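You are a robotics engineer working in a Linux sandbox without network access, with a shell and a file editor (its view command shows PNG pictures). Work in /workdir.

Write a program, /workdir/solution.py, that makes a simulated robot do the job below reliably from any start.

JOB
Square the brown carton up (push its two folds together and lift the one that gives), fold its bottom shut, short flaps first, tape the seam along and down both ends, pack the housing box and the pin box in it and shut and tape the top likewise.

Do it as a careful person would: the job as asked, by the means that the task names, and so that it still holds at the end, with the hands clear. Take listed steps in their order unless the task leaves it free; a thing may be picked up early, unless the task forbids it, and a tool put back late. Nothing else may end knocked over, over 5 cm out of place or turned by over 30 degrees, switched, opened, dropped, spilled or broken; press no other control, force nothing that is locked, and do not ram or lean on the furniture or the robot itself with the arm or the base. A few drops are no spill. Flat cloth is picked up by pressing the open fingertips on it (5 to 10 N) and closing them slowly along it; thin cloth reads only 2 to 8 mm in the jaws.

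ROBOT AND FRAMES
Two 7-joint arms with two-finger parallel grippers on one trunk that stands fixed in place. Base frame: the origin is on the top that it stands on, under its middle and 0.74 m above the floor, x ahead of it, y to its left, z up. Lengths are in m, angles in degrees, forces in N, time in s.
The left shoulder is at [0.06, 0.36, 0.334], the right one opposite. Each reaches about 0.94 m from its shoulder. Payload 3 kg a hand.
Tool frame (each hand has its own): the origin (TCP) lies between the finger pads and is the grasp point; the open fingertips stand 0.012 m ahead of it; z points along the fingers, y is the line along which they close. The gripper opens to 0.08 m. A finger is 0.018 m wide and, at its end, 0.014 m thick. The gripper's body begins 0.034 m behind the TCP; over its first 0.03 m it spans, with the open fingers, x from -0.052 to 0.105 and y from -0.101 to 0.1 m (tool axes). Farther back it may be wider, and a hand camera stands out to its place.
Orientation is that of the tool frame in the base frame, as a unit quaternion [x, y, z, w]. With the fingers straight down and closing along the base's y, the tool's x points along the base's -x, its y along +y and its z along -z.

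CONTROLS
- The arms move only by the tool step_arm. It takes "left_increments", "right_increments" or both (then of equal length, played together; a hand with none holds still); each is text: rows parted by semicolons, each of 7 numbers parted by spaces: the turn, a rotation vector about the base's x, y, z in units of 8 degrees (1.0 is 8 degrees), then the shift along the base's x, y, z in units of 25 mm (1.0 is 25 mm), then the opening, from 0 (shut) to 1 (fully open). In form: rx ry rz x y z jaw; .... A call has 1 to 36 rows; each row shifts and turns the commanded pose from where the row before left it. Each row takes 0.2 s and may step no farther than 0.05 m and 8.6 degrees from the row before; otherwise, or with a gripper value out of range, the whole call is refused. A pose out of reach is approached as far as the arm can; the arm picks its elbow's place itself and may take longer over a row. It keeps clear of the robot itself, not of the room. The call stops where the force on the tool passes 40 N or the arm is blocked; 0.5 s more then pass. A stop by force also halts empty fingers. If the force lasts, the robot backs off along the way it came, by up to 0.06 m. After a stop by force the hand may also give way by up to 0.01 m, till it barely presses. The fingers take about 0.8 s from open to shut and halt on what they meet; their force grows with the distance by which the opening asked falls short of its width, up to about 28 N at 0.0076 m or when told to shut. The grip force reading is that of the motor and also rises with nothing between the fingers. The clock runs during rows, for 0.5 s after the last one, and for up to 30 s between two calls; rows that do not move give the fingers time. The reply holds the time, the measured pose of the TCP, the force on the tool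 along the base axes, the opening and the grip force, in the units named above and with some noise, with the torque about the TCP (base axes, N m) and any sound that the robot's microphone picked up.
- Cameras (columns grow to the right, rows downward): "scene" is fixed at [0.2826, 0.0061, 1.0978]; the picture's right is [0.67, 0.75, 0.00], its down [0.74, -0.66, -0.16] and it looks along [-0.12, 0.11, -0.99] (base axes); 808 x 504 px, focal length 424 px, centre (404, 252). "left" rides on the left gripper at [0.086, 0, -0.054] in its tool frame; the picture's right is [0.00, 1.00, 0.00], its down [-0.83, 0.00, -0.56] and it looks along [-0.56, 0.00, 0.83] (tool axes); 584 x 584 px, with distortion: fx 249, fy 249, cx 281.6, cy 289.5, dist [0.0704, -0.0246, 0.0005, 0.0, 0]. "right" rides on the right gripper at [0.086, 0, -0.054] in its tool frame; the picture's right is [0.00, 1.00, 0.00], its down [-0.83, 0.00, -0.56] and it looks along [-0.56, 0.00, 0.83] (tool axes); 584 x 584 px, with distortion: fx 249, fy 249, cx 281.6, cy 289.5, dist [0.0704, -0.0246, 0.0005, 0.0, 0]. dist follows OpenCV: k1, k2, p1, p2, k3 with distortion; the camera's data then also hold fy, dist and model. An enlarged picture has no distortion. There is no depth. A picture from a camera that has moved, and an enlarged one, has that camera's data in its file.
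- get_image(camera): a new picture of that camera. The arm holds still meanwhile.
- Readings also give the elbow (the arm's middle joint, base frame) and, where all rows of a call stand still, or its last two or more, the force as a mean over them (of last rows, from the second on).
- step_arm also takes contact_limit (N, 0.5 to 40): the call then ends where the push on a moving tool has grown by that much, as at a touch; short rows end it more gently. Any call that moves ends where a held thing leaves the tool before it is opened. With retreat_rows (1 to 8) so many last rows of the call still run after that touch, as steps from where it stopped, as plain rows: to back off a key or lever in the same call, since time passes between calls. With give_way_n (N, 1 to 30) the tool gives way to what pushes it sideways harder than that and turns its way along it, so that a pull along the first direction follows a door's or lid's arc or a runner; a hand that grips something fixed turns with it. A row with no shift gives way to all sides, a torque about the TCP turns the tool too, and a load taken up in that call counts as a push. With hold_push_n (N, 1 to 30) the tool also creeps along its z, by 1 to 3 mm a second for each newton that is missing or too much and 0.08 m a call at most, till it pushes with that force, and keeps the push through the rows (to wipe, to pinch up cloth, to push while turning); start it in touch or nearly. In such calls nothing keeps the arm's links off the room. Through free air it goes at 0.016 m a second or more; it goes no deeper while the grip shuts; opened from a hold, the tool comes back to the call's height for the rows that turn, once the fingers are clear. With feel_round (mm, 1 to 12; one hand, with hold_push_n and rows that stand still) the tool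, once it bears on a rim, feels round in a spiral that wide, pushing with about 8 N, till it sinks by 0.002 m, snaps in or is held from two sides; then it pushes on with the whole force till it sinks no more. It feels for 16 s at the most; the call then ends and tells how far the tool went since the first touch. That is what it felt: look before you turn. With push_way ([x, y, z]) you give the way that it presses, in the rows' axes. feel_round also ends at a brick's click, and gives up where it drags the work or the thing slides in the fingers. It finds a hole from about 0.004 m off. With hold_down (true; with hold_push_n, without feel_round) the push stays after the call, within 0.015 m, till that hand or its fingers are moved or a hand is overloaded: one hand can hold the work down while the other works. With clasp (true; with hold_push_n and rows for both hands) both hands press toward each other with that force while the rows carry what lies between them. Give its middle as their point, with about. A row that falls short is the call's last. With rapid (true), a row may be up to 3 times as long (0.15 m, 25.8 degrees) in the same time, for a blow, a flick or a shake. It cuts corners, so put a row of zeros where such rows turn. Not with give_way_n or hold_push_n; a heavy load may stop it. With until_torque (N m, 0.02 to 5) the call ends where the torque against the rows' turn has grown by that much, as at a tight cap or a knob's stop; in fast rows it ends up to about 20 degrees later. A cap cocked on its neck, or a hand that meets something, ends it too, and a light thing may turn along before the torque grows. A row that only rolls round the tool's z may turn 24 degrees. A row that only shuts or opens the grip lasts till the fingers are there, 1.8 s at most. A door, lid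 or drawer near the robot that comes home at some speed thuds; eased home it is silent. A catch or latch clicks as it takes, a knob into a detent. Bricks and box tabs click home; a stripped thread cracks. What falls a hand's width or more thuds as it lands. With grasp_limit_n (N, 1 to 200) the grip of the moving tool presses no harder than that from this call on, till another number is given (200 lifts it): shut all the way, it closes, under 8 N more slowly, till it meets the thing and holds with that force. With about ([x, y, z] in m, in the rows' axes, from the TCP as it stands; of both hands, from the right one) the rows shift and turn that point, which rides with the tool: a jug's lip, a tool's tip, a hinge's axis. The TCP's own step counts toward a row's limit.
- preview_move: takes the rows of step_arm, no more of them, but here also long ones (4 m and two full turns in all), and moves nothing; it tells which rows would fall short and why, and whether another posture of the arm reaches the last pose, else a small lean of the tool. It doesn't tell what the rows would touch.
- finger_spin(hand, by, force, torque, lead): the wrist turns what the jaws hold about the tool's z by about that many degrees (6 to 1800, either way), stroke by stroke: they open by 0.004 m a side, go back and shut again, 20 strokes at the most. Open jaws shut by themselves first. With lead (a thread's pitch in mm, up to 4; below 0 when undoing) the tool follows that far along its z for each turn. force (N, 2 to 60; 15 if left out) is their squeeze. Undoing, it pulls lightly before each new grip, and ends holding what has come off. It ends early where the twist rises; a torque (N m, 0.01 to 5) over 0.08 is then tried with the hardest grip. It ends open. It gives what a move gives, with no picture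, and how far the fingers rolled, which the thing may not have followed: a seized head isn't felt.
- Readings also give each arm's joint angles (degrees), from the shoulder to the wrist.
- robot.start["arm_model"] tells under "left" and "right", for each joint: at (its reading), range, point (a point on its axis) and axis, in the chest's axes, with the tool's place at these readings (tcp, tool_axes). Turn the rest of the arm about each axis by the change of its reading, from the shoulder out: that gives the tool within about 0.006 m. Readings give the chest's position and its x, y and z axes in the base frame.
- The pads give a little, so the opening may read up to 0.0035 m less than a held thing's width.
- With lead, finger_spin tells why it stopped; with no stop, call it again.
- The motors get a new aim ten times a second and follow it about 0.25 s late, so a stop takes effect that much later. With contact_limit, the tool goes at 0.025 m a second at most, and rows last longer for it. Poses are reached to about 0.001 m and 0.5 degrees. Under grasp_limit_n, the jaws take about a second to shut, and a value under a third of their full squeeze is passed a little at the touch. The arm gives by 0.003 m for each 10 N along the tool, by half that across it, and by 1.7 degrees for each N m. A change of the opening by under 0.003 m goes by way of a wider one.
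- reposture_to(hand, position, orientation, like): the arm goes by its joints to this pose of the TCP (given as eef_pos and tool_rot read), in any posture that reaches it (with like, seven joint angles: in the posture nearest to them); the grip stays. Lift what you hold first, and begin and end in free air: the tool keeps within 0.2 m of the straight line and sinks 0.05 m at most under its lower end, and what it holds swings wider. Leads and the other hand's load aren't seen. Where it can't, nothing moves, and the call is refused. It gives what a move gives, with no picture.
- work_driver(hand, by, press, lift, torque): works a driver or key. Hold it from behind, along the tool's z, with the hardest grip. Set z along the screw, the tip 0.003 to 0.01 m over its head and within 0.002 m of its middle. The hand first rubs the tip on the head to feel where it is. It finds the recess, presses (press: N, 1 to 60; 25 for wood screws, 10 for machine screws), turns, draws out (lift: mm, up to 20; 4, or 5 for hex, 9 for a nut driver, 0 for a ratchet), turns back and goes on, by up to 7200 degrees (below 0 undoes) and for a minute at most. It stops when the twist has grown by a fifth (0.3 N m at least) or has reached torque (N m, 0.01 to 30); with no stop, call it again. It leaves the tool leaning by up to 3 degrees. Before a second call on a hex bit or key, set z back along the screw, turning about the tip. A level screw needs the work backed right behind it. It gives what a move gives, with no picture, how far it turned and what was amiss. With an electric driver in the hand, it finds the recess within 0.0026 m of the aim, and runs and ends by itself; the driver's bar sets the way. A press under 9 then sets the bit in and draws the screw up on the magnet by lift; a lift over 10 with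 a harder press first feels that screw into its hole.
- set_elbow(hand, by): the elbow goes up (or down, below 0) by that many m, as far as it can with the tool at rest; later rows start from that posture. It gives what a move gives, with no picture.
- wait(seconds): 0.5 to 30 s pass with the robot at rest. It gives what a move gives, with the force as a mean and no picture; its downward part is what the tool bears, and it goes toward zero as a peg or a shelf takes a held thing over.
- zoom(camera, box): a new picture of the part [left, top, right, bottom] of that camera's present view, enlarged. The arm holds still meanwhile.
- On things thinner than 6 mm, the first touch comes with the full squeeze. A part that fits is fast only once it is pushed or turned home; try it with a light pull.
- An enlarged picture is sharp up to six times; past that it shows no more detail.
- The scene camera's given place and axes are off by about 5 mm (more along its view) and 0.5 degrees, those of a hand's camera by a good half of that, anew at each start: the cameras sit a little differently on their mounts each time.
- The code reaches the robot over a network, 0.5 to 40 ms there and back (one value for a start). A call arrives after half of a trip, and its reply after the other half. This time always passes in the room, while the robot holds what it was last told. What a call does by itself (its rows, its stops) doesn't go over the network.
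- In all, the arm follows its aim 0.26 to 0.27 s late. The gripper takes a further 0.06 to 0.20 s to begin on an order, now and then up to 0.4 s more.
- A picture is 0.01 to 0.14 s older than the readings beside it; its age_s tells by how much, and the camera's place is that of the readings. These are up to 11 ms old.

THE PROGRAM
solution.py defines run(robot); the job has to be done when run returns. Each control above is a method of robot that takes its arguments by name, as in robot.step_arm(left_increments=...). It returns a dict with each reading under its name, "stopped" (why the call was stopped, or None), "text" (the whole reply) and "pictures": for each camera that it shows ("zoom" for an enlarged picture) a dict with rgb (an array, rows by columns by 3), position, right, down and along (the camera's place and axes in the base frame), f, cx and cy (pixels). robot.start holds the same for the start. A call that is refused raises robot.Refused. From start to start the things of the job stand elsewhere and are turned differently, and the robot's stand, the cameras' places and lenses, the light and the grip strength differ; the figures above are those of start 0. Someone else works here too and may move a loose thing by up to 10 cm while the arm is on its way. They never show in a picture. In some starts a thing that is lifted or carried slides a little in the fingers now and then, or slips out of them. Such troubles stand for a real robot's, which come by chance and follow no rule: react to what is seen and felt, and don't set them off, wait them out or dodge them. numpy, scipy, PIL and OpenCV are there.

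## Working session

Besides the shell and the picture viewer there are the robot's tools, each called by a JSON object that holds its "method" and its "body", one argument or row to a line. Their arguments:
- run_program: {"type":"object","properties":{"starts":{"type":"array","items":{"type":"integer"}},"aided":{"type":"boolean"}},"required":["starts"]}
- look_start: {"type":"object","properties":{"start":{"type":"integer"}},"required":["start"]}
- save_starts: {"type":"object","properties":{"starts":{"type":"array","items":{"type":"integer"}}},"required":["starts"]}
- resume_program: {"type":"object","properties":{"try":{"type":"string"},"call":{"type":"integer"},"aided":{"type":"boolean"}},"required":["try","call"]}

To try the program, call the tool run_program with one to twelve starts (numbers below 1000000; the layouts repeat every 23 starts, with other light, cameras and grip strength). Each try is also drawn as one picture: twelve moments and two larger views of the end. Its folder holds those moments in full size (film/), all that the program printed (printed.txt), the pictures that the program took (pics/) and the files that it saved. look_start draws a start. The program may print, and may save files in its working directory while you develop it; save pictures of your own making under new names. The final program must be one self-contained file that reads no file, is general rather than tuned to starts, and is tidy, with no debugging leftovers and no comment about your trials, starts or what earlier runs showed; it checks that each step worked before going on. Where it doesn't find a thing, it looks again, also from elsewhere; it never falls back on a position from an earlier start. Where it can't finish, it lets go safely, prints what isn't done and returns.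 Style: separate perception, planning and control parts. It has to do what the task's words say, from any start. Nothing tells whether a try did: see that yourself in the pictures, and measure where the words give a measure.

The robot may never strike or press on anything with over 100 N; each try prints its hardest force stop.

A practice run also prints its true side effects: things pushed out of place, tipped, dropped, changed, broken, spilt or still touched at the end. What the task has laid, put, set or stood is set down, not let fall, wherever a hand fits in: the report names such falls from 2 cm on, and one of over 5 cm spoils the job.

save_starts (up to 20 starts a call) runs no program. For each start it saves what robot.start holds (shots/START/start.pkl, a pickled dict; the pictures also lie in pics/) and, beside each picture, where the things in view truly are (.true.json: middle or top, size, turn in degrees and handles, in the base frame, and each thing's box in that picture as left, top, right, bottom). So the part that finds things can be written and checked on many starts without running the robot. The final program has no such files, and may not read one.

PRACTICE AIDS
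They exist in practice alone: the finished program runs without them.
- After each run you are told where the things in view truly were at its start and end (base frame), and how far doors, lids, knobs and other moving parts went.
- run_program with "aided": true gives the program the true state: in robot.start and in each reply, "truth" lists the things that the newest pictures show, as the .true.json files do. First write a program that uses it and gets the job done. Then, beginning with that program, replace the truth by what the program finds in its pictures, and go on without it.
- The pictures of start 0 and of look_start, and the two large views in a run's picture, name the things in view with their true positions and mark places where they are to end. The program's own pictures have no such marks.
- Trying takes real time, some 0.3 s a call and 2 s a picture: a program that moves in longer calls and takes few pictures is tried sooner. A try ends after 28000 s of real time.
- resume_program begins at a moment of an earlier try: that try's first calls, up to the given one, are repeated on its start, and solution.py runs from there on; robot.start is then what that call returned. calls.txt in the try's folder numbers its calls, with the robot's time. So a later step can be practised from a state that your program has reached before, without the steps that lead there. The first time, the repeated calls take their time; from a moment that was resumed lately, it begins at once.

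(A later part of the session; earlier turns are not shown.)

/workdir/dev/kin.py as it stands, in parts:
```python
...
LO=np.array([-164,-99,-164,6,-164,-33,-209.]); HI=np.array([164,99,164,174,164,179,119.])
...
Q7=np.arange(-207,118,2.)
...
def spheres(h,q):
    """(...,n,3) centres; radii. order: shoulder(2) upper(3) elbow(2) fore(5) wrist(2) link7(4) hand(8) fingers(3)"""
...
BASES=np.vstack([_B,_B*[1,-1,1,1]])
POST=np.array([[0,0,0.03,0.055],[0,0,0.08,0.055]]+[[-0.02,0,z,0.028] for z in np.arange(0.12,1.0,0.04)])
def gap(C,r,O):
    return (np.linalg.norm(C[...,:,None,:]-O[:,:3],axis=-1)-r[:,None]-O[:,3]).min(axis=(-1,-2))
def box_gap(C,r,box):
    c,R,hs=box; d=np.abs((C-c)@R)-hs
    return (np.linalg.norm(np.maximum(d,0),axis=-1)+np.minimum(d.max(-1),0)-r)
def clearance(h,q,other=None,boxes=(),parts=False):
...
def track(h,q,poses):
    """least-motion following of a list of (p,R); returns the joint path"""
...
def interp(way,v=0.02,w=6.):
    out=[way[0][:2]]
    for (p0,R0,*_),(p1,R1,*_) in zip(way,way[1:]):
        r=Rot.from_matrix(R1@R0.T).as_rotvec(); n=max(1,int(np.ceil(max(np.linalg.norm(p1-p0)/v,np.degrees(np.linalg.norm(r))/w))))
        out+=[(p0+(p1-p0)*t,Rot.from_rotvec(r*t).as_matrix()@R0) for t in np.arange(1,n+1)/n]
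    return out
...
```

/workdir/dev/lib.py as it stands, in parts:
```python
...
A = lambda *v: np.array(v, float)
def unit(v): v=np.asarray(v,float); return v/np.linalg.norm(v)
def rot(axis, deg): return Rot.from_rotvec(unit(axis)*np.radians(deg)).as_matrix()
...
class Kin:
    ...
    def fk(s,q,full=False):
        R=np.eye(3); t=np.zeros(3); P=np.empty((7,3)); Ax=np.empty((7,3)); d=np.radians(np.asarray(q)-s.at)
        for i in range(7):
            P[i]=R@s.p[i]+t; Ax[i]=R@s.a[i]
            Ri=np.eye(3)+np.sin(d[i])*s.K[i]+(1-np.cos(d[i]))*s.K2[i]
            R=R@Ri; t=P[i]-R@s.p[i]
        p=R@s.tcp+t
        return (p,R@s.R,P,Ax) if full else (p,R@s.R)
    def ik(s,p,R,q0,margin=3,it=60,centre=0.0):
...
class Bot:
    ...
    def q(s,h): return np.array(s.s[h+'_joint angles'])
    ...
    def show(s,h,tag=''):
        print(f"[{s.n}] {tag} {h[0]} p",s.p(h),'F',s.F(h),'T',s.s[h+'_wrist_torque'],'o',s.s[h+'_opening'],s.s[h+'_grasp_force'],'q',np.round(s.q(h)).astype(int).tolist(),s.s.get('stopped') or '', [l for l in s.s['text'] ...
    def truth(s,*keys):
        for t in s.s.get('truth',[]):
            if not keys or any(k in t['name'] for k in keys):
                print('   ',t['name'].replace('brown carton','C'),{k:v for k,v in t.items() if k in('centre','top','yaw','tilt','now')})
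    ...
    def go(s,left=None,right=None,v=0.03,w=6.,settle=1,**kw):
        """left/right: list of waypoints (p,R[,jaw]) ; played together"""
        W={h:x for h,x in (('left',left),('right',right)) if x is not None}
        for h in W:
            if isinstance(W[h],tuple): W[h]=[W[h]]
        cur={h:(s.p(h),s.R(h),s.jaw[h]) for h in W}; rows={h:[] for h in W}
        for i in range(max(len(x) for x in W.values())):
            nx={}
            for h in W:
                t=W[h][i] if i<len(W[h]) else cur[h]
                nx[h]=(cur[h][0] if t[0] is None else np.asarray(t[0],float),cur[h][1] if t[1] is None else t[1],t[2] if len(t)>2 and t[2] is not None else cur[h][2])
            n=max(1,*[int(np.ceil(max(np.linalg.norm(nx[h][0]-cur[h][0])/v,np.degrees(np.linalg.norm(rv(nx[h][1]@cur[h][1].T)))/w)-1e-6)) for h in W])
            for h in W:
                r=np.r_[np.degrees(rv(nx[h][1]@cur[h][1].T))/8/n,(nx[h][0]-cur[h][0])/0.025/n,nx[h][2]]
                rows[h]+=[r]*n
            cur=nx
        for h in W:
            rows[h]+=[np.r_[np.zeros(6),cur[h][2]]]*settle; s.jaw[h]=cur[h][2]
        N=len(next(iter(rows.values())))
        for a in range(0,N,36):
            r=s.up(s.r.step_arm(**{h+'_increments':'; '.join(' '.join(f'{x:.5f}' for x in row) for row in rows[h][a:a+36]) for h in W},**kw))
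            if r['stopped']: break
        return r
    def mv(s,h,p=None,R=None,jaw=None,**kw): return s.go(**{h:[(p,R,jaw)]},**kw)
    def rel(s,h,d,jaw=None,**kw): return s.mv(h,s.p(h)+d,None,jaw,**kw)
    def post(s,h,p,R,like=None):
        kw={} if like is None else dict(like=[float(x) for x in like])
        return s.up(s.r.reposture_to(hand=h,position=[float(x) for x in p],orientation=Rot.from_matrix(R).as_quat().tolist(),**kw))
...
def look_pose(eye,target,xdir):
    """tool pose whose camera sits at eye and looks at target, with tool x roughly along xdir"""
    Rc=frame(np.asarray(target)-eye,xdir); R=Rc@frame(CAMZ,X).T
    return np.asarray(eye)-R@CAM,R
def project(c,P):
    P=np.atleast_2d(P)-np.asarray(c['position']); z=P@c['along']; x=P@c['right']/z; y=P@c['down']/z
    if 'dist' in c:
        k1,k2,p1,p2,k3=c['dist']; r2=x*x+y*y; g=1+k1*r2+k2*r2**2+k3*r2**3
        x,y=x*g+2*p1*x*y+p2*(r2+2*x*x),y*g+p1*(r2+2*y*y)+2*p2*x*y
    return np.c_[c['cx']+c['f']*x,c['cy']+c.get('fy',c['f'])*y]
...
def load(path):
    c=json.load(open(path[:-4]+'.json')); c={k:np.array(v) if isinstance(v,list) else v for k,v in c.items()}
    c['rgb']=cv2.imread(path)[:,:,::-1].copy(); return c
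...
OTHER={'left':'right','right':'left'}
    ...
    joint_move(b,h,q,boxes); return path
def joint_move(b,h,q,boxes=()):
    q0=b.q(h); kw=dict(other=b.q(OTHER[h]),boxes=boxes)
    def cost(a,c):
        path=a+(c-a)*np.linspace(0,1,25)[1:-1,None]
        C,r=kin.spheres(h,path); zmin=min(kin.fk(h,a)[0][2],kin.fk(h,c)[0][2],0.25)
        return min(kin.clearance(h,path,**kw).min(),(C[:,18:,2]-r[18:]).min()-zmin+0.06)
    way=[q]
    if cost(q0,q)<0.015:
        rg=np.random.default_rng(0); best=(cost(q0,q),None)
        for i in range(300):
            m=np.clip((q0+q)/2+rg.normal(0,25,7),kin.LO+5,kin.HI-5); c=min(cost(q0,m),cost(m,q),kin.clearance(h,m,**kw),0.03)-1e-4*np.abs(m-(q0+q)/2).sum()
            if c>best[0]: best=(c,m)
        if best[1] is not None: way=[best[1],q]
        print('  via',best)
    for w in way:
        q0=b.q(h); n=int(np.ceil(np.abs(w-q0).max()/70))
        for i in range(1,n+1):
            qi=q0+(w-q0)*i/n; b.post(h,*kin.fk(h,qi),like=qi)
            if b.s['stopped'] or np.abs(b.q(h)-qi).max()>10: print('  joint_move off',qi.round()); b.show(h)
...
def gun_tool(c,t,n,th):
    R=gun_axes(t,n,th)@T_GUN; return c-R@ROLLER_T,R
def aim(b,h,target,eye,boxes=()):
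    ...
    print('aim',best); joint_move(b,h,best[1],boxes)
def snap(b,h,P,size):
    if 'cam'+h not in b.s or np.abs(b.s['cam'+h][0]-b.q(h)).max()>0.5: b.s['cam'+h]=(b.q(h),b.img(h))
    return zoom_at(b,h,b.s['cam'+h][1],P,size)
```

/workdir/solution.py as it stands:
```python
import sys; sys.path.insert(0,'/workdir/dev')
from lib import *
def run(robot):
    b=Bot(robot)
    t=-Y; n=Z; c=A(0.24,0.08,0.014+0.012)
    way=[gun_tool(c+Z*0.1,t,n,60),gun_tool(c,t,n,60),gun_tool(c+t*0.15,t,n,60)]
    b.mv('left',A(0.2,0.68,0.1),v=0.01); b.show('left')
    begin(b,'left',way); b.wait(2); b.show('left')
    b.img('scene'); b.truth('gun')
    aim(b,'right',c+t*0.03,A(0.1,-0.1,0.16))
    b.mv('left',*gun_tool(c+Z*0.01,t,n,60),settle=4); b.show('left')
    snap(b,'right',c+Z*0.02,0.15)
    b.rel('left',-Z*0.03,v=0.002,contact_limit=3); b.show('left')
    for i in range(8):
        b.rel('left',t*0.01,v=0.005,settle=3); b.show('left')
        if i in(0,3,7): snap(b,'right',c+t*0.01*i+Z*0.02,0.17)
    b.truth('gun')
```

```bash
cd /workdir && cat >> dev/kin.py <<'EOF'
def body(h,q,held=None):
    C,r=spheres(h,q)
    if held is not None:
        p,R=fk(h,q); C=np.concatenate([C,p[...,None,:]+np.einsum('...ij,kj->...ki',R,held[:,:3])],axis=-2); r=np.r_[r,held[:,3]]
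    return C,r
def free_gap(h,q,other=None,boxes=(),held=None,other_held=None):
    C,r=body(h,q,held); g=[clearance(h,q),(C[...,18:,2]-r[18:]).min(-1)]
    if held is not None:
        n=len(held); g+=[gap(C[...,-n:,:],r[-n:],np.vstack([BASES,POST])),(np.linalg.norm(C[...,-n:,None,:]-C[...,None,:12,:],axis=-1)-r[-n:,None]-r[:12]).min(axis=(-1,-2))]
    if other is not None:
        Co,ro=body('left' if h=='right' else 'right',other,other_held); g.append(gap(C,r,np.c_[Co,ro]))
    g+=[box_gap(C,r,b).min(-1) for b in boxes]
    return np.min(g,axis=0)
def plan(h,q0,q1,want=0.03,seed=0,**kw):
    g0,g1=free_gap(h,q0,**kw),free_gap(h,q1,**kw); rg=np.random.default_rng(seed)
    def ok(a,b):
        n=int(np.abs(a-b).max()/3)+2; P=a+(b-a)*np.linspace(0,1,n)[:,None]
        need=np.minimum(want,np.minimum(g0-0.003+0.0008*np.maximum(np.abs(P-q0).max(1)-4,0),g1-0.003+0.0008*np.maximum(np.abs(P-q1).max(1)-4,0)))
        return np.all(free_gap(h,P,**kw)>=need)
    if ok(q0,q1): return [q1]
    T=[([q0],[-1]),([q1],[-1])]
    for it in range(3000):
        (Na,Pa),(Nb,Pb)=T[it%2],T[1-it%2]
        s=rg.uniform(LO+8,HI-8) if it%5==4 else np.clip(q0+(q1-q0)*rg.uniform()+rg.normal(0,35,7),LO+8,HI-8)
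        i=np.linalg.norm(np.array(Na)-s,axis=1).argmin(); d=s-Na[i]; new=Na[i]+d*min(1,rg.uniform(10,50)/np.abs(d).max())
        if not ok(Na[i],new): continue
        Na.append(new); Pa.append(i); j=np.linalg.norm(np.array(Nb)-new,axis=1).argmin()
        if ok(new,Nb[j]):
            def back(N,P,k):
                o=[]
                while k>=0: o.append(N[k]); k=P[k]
                return o
            path=back(Na,Pa,len(Na)-1)[::-1]+back(Nb,Pb,j)
            if it%2: path=path[::-1]
            for _ in range(40):
                if len(path)<3: break
                i=rg.integers(0,len(path)-2); j=rg.integers(i+2,len(path))
                if ok(path[i],path[j]): path=path[:i+1]+path[j:]
            return path[1:]
    return None
EOF
python3 - <<'EOF'
s=open('/workdir/dev/lib.py').read()
i=s.index("def joint_move"); j=s.index("PARK=")
s=s[:i]+'''HELD={'left':None,'right':None}
GUN_HELD=A([0.08,0,0,0.022],[0.04,0,0,0.022],[-0.082,0.026,0,0.06],[-0.14,-0.015,0,0.03],[-0.1865,-0.034,0,0.03])
def joint_move(b,h,q,boxes=()):
    way=kin.plan(h,b.q(h),q,other=b.q(OTHER[h]),boxes=boxes,held=HELD[h],other_held=HELD[OTHER[h]])
    if len(way)>1: print('  via',len(way)-1)
    for w in way:
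        q0=b.q(h); n=int(np.ceil(np.abs(w-q0).max()/60))
        for i in range(1,n+1):
            qi=q0+(w-q0)*i/n; b.post(h,*kin.fk(h,qi),like=qi)
            if b.s['stopped'] or np.abs(b.q(h)-qi).max()>12: print('  joint_move off',qi.round()); b.show(h)
'''+s[j:]
s=s.replace("(s.p(h),s.R(h),s.jaw[h]) for h in W}","(s.p(h),s.R(h),s.jaw[h]) for h in W}")
s=s.replace("s.s.get('stopped') or '', [l for","(s.s.get('stopped') or '')[:70], [l for").replace("('time_s','left','right','chest')","('time_s','left','right','chest','stop')")
open('/workdir/dev/lib.py','w').write(s)
s=open('/workdir/solution.py').read()
s=s.replace("    t=-Y;","    HELD['left']=GUN_HELD\n    t=-Y;").replace("A(0.1,-0.1,0.16)","A(0.36,-0.14,0.1)")
open('/workdir/solution.py','w').write(s)
EOF
```

```text
(no output)
```

{"method": "resume_program", "body": {
  "try": "013_start0",
  "call": 33,
  "aided": true
}}

```text
start 0: the program ran to its end; ended at 103 s after 25 calls; force stops 1, the hardest at 49 N; side effects: none; picture: runs/015_start0/film.png
truly, at the start (base frame, m): housing box middle [0.196, -0.172, 0.015], turned -57.0 degrees; brown carton inside top [0.16, 0.165, 0.089], turned 90.0 degrees; pin box middle [0.043, -0.122, 0.02], turned -80.0 degrees; brown carton back bottom flap middle [0.209, 0.335, 0.012], turned to 0.0 degrees (shut 90.0, open 0.0)
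truly, at the end (base frame, m): brown carton middle [0.234, -0.046, 0.002], turned 65.0 degrees; housing box middle [0.15, 0.78, 0.015], turned 0.0 degrees; brown carton inside top [0.274, -0.064, 0.089], turned 65.0 degrees; pin box middle [0.041, -0.141, 0.02], turned -92.0 degrees; brown carton front bottom flap middle [0.319, -0.085, 0.002], turned to 0.0 degrees (shut 90.0, open 0.0); brown carton left bottom flap middle [0.301, -0.115, 0.008], turned to 0.3 degrees (shut 90.0, open 0.0); brown carton back bottom flap middle [0.39, 0.07, 0.012], turned to 0.0 degrees (shut 90.0, open 0.0); brown carton left wall middle [0.219, -0.078, 0.009], turned to 2.0 degrees (shut 90.0, open 0.0); brown carton back wall middle [0.304, 0.109, 0.012], turned to 178.0 degrees (shut 90.0, open 0.0); brown carton front top flap middle [0.148, -0.007, 0.002], turned to 0.0 degrees (shut 90.0, open 0.0); brown carton left top flap middle [0.137, -0.04, 0.009], turned to 0.1 degrees (shut 90.0, open 0.0); brown carton back top flap middle [0.219, 0.148, 0.012], turned to 0.0 degrees (shut 90.0, open 0.0)
truly, parts that move: brown carton back bottom flap turns from 90 (shut) to 0 (open) degrees: 0 at the start, 0 to 0 on the way, 0 at the end; brown carton back wall turns from 90 (shut) to 0 (open) degrees: 178 at the start, 178 to 178 on the way, 178 at the end; brown carton back top flap turns from 90 (shut) to 0 (open) degrees: 0 at the start, 0 to 0 on the way, 0 at the end; brown carton front bottom flap turns from 90 (shut) to 0 (open) degrees: 0 at the start, 0 to 0 on the way, 0 at the end; brown carton left wall turns from 90 (shut) to 0 (open) degrees: 2 at the start, 2 to 2 on the way, 2 at the end; brown carton front top flap turns from 90 (shut) to 0 (open) degrees: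 0 at the start, 0 to 0 on the way, 0 at the end; brown carton left top flap turns from 90 (shut) to 0 (open) degrees: 0.1 at the start, 0.1 to 0.1 on the way, 0.1 at the end; brown carton left bottom flap turns from 90 (shut) to 0 (open) degrees: 0.3 at the start, 0.3 to 0.3 on the way, 0.3 at the end
[1]  l p [0.1791 0.6594 0.0955] F [-0.8  0.  -0.8] T [0.02, 0.0, 0.01] o 0.0 21.7 q [-27, 22, -50, 141, -144, -29, -98] stopped in row 10 (left hand): the held thing left the tool; the comma 
begin left [ 38.  17.   0. 121.  46. 122.  59.] 1.0 [ 46.  42.   4.  96.  55. 114.  64.]
  via 1
[7]  l p [0.2397 0.017  0.305 ] F [-0.3 -1.1  0.3] T [-0.01, 0.01, -0.02] o 0.0 22.5 q [35, 17, 3, 121, 46, 121, 59]  
aim (np.float64(0.517794235859923), array([-33.9764,  55.8988,  61.9965, 131.0504,  -3.0982,  58.1169, -47.    ]))
  via 1
[11]  l p [0.239  0.0138 0.2498] F [-0.7 -0.5  1.5] T [0.03, -0.05, -0.03] o 0.0 21.5 q [11, 23, 29, 123, 38, 107, 56] stopped in row 5 (right hand): the force on the tool passed its limit  
[14]  l p [0.2389 0.0134 0.2483] F [-0.7  1.  -0.3] T [-0.02, -0.03, -0.01] o 0.0 22.3 q [12, 24, 29, 123, 38, 108, 56] stopped in row 3 (left hand): the force on the tool changed by as much 
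[15]  l p [0.2379 0.0039 0.2492] F [0.  1.  1.5] T [-0.1, -0.13, -0.04] o 0.0 21.7 q [12, 25, 30, 122, 39, 108, 58]  
[17]  l p [ 0.2383 -0.0059  0.2487] F [-1.6  1.   1.2] T [-0.09, -0.09, 0.0] o 0.0 21.9 q [13, 26, 30, 120, 40, 107, 58]  
[18]  l p [ 0.2392 -0.0158  0.2489] F [ 0.7 -0.8  0. ] T [-0.03, 0.02, 0.0] o 0.0 21.8 q [14, 27, 30, 119, 40, 107, 60]  
[19]  l p [ 0.2385 -0.0211  0.249 ] F [ 0.3 -0.9  0.6] T [-0.02, 0.02, 0.01] o 0.0 21.7 q [14, 27, 30, 118, 40, 107, 60]  
[21]  l p [ 0.2385 -0.021   0.249 ] F [-0.2 -0.3 -0.5] T [-0.01, -0.04, 0.0] o 0.0 22.1 q [14, 27, 30, 118, 40, 107, 60]  
[22]  l p [ 0.2385 -0.0211  0.249 ] F [-0.5 -0.2 -0.2] T [0.01, -0.01, 0.0] o 0.0 22.0 q [14, 27, 30, 118, 40, 107, 60]  
[23]  l p [ 0.2385 -0.0211  0.249 ] F [-0.3  0.2 -0.2] T [0.0, 0.0, -0.01] o 0.0 21.7 q [14, 27, 30, 118, 40, 107, 60]  
[24]  l p [ 0.2385 -0.0211  0.249 ] F [ 0.3 -0.1  0.3] T [0.04, 0.03, 0.0] o 0.0 21.7 q [14, 27, 30, 118, 40, 107, 60]
```

```bash
cd /workdir && cat > dev/film.py <<'EOF'
import sys,glob,cv2,numpy as np,os
runs=sorted(glob.glob('/workdir/runs/*'),key=lambda s:int(os.path.basename(s).split('_')[0]))
run=runs[-1] if sys.argv[1]=='.' else [r for r in runs if int(os.path.basename(r).split('_')[0])==int(sys.argv[1])][0]
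fs=sorted(glob.glob(run+'/film/*.png')); idx=[int(x) for x in sys.argv[2].split(',')] if len(sys.argv)>2 else range(len(fs))
ims=[]
for i in idx:
    im=cv2.imread(fs[i]); im=cv2.resize(im,(520,324) if len(idx)>4 else (700,437),interpolation=cv2.INTER_AREA); g=np.percentile(im,98); im=np.clip(im*(235/max(g,120)),0,255).astype(np.uint8); cv2.putText(im,os.path.basename(fs[i]),(4,16),0,0.5,(0,255,255),1); ims.append(im)
c=3 if len(idx)>4 else 2
while len(ims)%c: ims.append(ims[0]*0)
cv2.imwrite('/workdir/view/a.png',np.vstack([np.hstack(ims[i:i+c]) for i in range(0,len(ims),c)]))
EOF
python3 dev/film.py . 1,11
```

```text
(no output)
```

View /workdir/view/a.png

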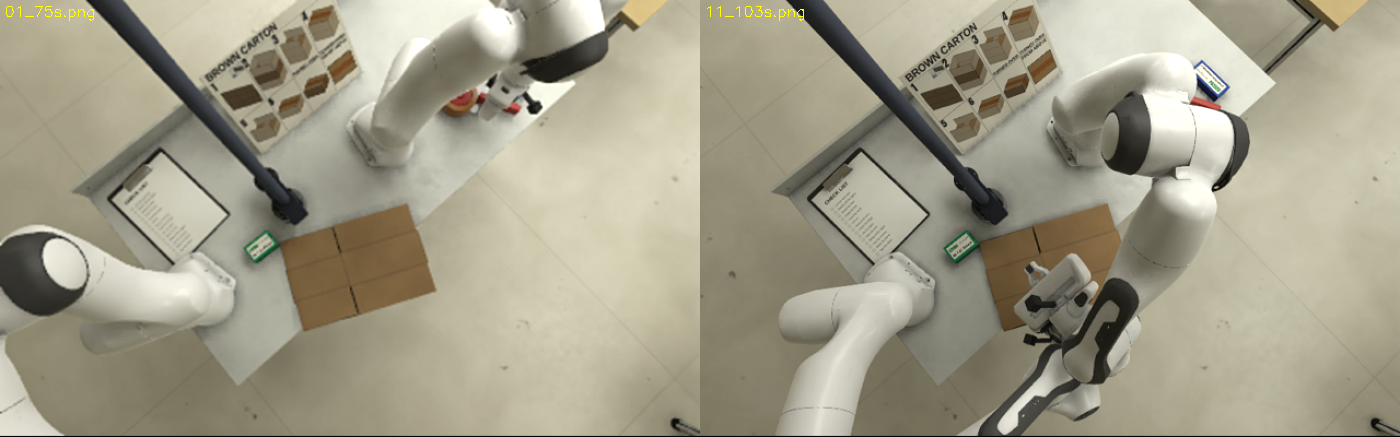

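```bash
cd /workdir && sed -n 34,42p runs/014_start0/calls.txt; python3 - <<'EOF'
s=open('/workdir/dev/lib.py').read()
i=s.index("def aim"); j=s.index("def snap")
s=s[:i]+'''def aim(b,h,target,eyes,boxes=(),others=None):
    best=None; others=[b.q(OTHER[h])] if others is None else others
    for eye in np.atleast_2d(eyes):
      for a in range(0,360,30):
        d=unit(np.asarray(target)-eye); x0=unit(np.cross(d,Z if abs(d[2])<0.95 else X)); p,R=look_pose(eye,target,rot(d,a)@x0)
        qs=kin.ik(h,p,R,kin.Q7[::3],6)
        if len(qs):
            g=np.min([kin.free_gap(h,qs,other=o,boxes=boxes,other_held=HELD[OTHER[h]]) for o in others],axis=0)
            sc=np.minimum(g,0.05)/0.05-0.001*np.abs(qs-b.q(h)).sum(1)
            if best is None or sc.max()>best[0]: best=(sc.max(),qs[sc.argmax()],eye,g[sc.argmax()])
    print('aim',best[2:]); joint_move(b,h,best[1],boxes)
'''+s[j:]
open('/workdir/dev/lib.py','w').write(s)
EOF
cat > solution.py <<'EOF'
import sys; sys.path.insert(0,'/workdir/dev')
from lib import *
def run(robot):
    b=Bot(robot); HELD['left']=GUN_HELD
    t=-Y; n=Z; c=A(0.24,0.08,0.014+0.012)
    b.mv('left',*gun_tool(c+Z*0.01,t,n,60),settle=4); b.show('left')
    oth=kin.track('left',b.q('left'),kin.interp([gun_tool(c,t,n,60),gun_tool(c+t*0.1,t,n,60)],v=0.05))
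    aim(b,'right',c+t*0.03,[A(x,y,z) for x in (0.05,0.12,0.45) for y in (0.0,-0.1,0.1) for z in (0.08,0.15)],others=oth)
    snap(b,'right',c+Z*0.02,0.15)
    b.rel('left',-Z*0.03,v=0.002,contact_limit=3); b.show('left')
    for i in range(8):
        b.rel('left',t*0.01,v=0.005,settle=3); b.show('left')
        if i in(0,3,7): snap(b,'right',c+t*0.01*i+Z*0.02,0.17)
    b.truth('gun')
EOF
```

```text
34 75.5 s step_arm
35 78.5 s reposture_to
36 81.1 s reposture_to
37 83.4 s reposture_to
38 85.9 s wait
39 85.9 s get_image
40 88.9 s reposture_to
41 90.6 s reposture_to
```

{"method": "resume_program", "body": {
  "try": "014_start0",
  "call": 38,
  "aided": true
}}

```text
start 0: the program ran to its end; ended at 118 s after 23 calls; force stops 2, the hardest at 40 N; side effects: dp gun is still touched; picture: runs/016_start0/film.png
truly, at the start (base frame, m): housing box middle [0.196, -0.172, 0.015], turned -57.0 degrees; brown carton inside top [0.16, 0.165, 0.089], turned 90.0 degrees; pin box middle [0.043, -0.122, 0.02], turned -80.0 degrees; brown carton back bottom flap middle [0.209, 0.335, 0.012], turned to 0.0 degrees (shut 90.0, open 0.0)
truly, at the end (base frame, m): housing box middle [0.15, 0.78, 0.015], turned 0.0 degrees; brown carton inside top [0.274, -0.064, 0.089], turned 65.0 degrees; pin box middle [0.041, -0.141, 0.02], turned -92.0 degrees; red tape gun middle [0.242, -0.028, 0.173], turned 83.0 degrees; brown carton left wall middle [0.219, -0.078, 0.009], turned to 2.0 degrees (shut 90.0, open 0.0); brown carton left bottom flap middle [0.301, -0.115, 0.008], turned to 0.3 degrees (shut 90.0, open 0.0); brown carton front bottom flap middle [0.319, -0.085, 0.002], turned to 0.0 degrees (shut 90.0, open 0.0); brown carton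 left top flap middle [0.137, -0.04, 0.009], turned to 0.1 degrees (shut 90.0, open 0.0); brown carton front top flap middle [0.148, -0.007, 0.002], turned to 0.0 degrees (shut 90.0, open 0.0); leaflet middle [-0.244, 0.28, 0.133], turned 95.0 degrees; brown carton back wall middle [0.304, 0.109, 0.012], turned to 178.0 degrees (shut 90.0, open 0.0); brown carton back bottom flap middle [0.39, 0.07, 0.012], turned to 0.0 degrees (shut 90.0, open 0.0); brown carton back top flap middle [0.219, 0.148, 0.012], turned to 0.0 degrees (shut 90.0, open 0.0); brown carton right top flap middle [0.237, 0.178, 0.005], turned to -0.0 degrees (shut 90.0, open 0.0); clipboard middle [-0.25, -0.28, 0.009], turned 96.0 degrees
truly, parts that move: brown carton back bottom flap turns from 90 (shut) to 0 (open) degrees: 0 at the start, 0 to 0 on the way, 0 at the end; brown carton back wall turns from 90 (shut) to 0 (open) degrees: 178 at the start, 178 to 178 on the way, 178 at the end; brown carton back top flap turns from 90 (shut) to 0 (open) degrees: 0 at the start, 0 to 0 on the way, 0 at the end; brown carton left wall turns from 90 (shut) to 0 (open) degrees: 2 at the start, 2 to 2 on the way, 2 at the end; brown carton front top flap turns from 90 (shut) to 0 (open) degrees: 0 at the start, 0 to 0 on the way, 0 at the end; brown carton left top flap turns from 90 (shut) to 0 (open) degrees: 0.1 at the start, 0.1 to 0.1 on the way, 0.1 at the end; brown carton front bottom flap turns from 90 (shut) to 0 (open) degrees: 0 at the start, 0 to 0 on the way, 0 at the end; brown carton left bottom flap turns from 90 (shut) to 0 (open) degrees: 0.3 at the start, 0.3 to 0.3 on the way, 0.3 at the end
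[1]  l p [0.2401 0.0145 0.2154] F [-0.8  0.  -4.9] T [-0.26, 0.0, 0.01] o 0.022 28.2 q [36, 28, 3, 120, 44, 114, 53]  
aim (array([0.05, 0.1 , 0.08]), np.float64(0.02152766394774512))
  via 3
  joint_move off [ -8. -59. 111. 114.  14.  61.  56.]
[8]  r p [-0.2723  0.065   0.261 ] F [-0.4 -0.6  0.1] T [0.01, -0.02, -0.01] o 0.0799 0.0 q [26, -61, 98, 108, 16, 79, 21] stopped (right hand): the force on the tool passed its limit at 40 N ( 
  joint_move off [-22. -63. 113. 124.  23.  62.  69.]
[9]  r p [-0.2503  0.0793  0.2522] F [-0.3 -0.7  0.8] T [0.02, 0.0, 0.01] o 0.0799 0.1 q [23, -61, 98, 108, 17, 78, 23] stopped (right hand): the force on the tool passed its limit at 40 N ( 
[12]  l p [0.24   0.0144 0.2052] F [-0.1  0.2 -4. ] T [-0.23, -0.02, -0.01] o 0.022 28.4 q [36, 29, 3, 119, 43, 114, 52] stopped in row 7 (left hand): the force on the tool changed by as much 
[13]  l p [0.2401 0.0046 0.2052] F [-0.2 -0.5 -3.5] T [-0.23, 0.03, 0.0] o 0.022 27.9 q [37, 30, 3, 118, 44, 114, 53]  
[15]  l p [ 0.2399 -0.0054  0.2049] F [-0.1  0.1 -2.9] T [-0.18, 0.05, -0.02] o 0.022 28.1 q [37, 31, 4, 117, 44, 113, 54]  
[16]  l p [ 0.2399 -0.0159  0.2054] F [ 0.2 -0.4 -4.5] T [-0.23, 0.0, -0.04] o 0.022 28.0 q [38, 32, 4, 115, 45, 113, 55]  
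[17]  l p [ 0.2394 -0.0253  0.2057] F [ 0.2  0.5 -3.6] T [-0.24, 0.01, 0.0] o 0.022 28.1 q [38, 32, 5, 114, 46, 113, 56]  
[19]  l p [ 0.2401 -0.0357  0.2056] F [-0.4 -0.2 -3.9] T [-0.22, 0.0, 0.0] o 0.022 28.2 q [38, 33, 5, 112, 47, 113, 56]  
[20]  l p [ 0.2404 -0.0458  0.2054] F [ 0.7 -0.1 -4.3] T [-0.22, 0.01, 0.01] o 0.022 28.1 q [39, 34, 5, 111, 48, 113, 57]  
[21]  l p [ 0.2398 -0.0558  0.2053] F [-0.3  0.6 -3.6] T [-0.26, 0.0, 0.01] o 0.022 27.8 q [39, 35, 6, 110, 48, 113, 58]  
[22]  l p [ 0.2406 -0.066   0.2048] F [-0.2  0.3 -3.5] T [-0.16, 0.04, 0.02] o 0.022 27.2 q [39, 36, 6, 108, 49, 113, 59]  
    red tape gun {'centre': [0.242, -0.028, 0.173], 'yaw': 83.0, 'tilt': 87}
```

```bash
cd /workdir && python3 dev/sheet.py . -n zoom -c 4 -h 400
```

```text
/workdir/runs/016_start0 4
```

View /workdir/view/a.png

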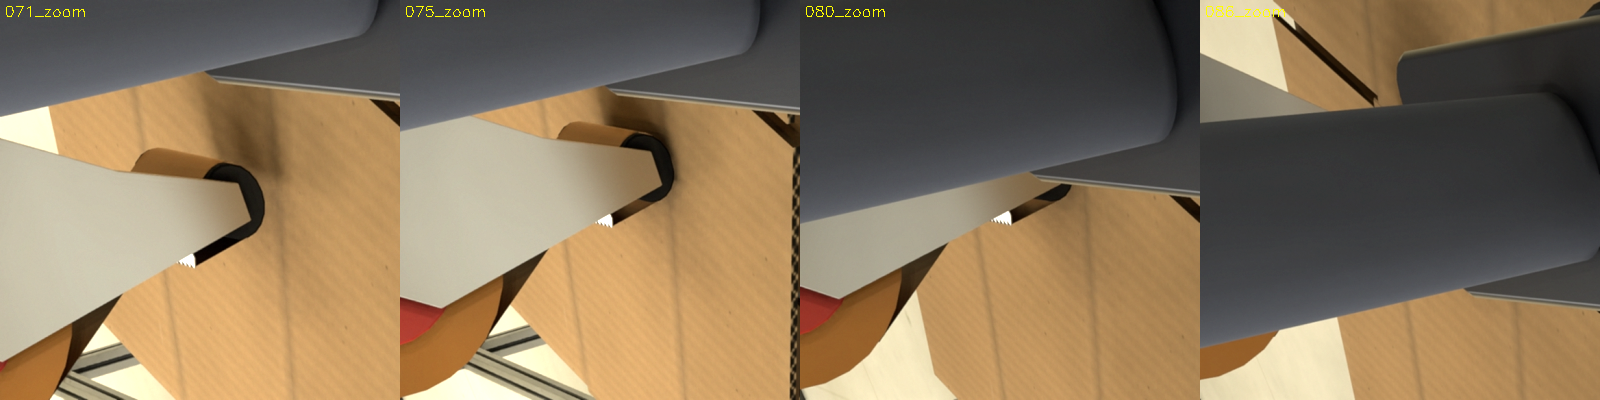

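```bash
cd /workdir && cat > /tmp/t.py <<'EOF'
import sys; sys.path.insert(0,'/workdir/dev')
from lib import *
def draw(c,S,col):
    for s in S:
        d=(s[:3]-c['position'])@c['along']
        if d>0.05:
            uv=project(c,s[:3])[0]; cv2.circle(im,tuple(np.round(uv).astype(int)),int(c['f']*s[3]/d),col,1)
ims=[]
for s in (15,9,8,4):
    d=pickle.load(open(f'/workdir/shots/{s}/start.pkl','rb')); c=d['pictures']['scene']; im=np.clip(c['rgb'][:,:,::-1]*1.4,0,255).astype(np.uint8).copy()
    draw(c,kin.POST,(0,0,255)); draw(c,kin.BASES,(0,255,0))
    for h in ('left','right'):
        C,r=kin.spheres(h,np.array(d[h+'_joint angles'])); draw(c,np.c_[C,r],(255,0,0))
    ims.append(im)
cv2.imwrite('/workdir/view/a.png',np.vstack([np.hstack(ims[:2]),np.hstack(ims[2:])]))
EOF
python3 /tmp/t.py
```

```text
(no output)
```

View /workdir/view/a.png

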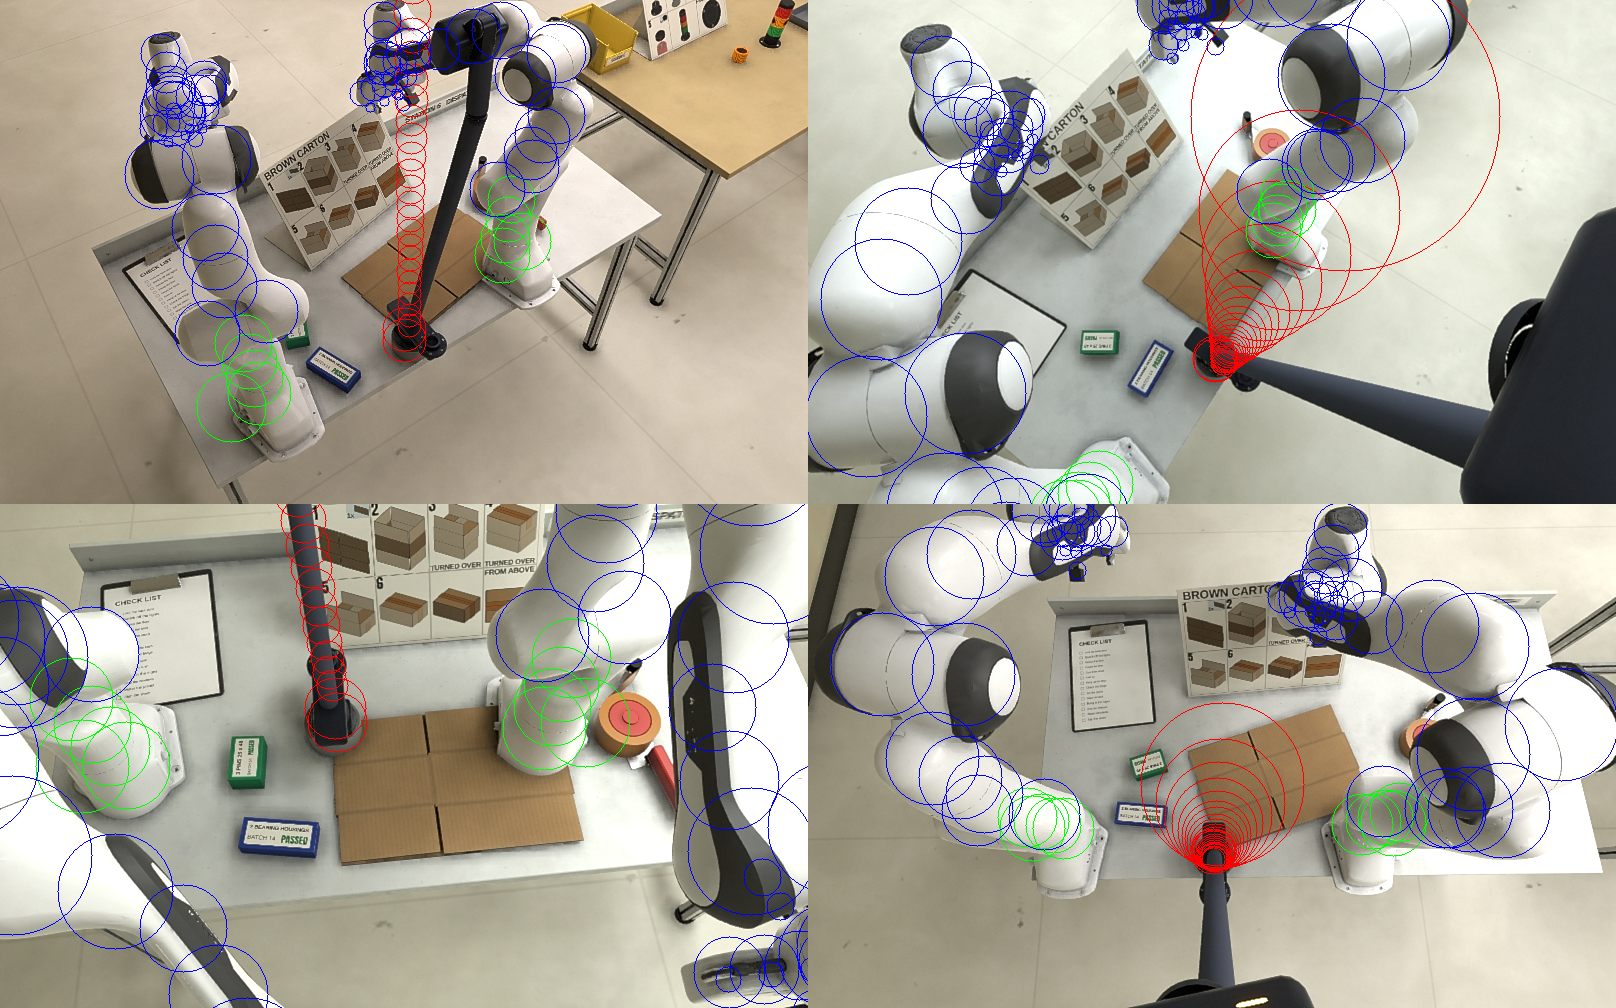

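```bash
cd /workdir; ls; ls dev runs; wc -l dev/*.py
```

```text
dev
pics
runs
shots
solution.py
start0
view
dev:
__pycache__
film.py
kin.py
lib.py
reach.py
sheet.py

runs:
003_start13
004_start0
005_start0
006_start0
007_start0
008_start0
009_start0
010_start0
011_start0
012_start0
013_start0
014_start0
015_start0
016_start0
   10 dev/film.py
  151 dev/kin.py
  198 dev/lib.py
   14 dev/reach.py
   20 dev/sheet.py
  393 total
```

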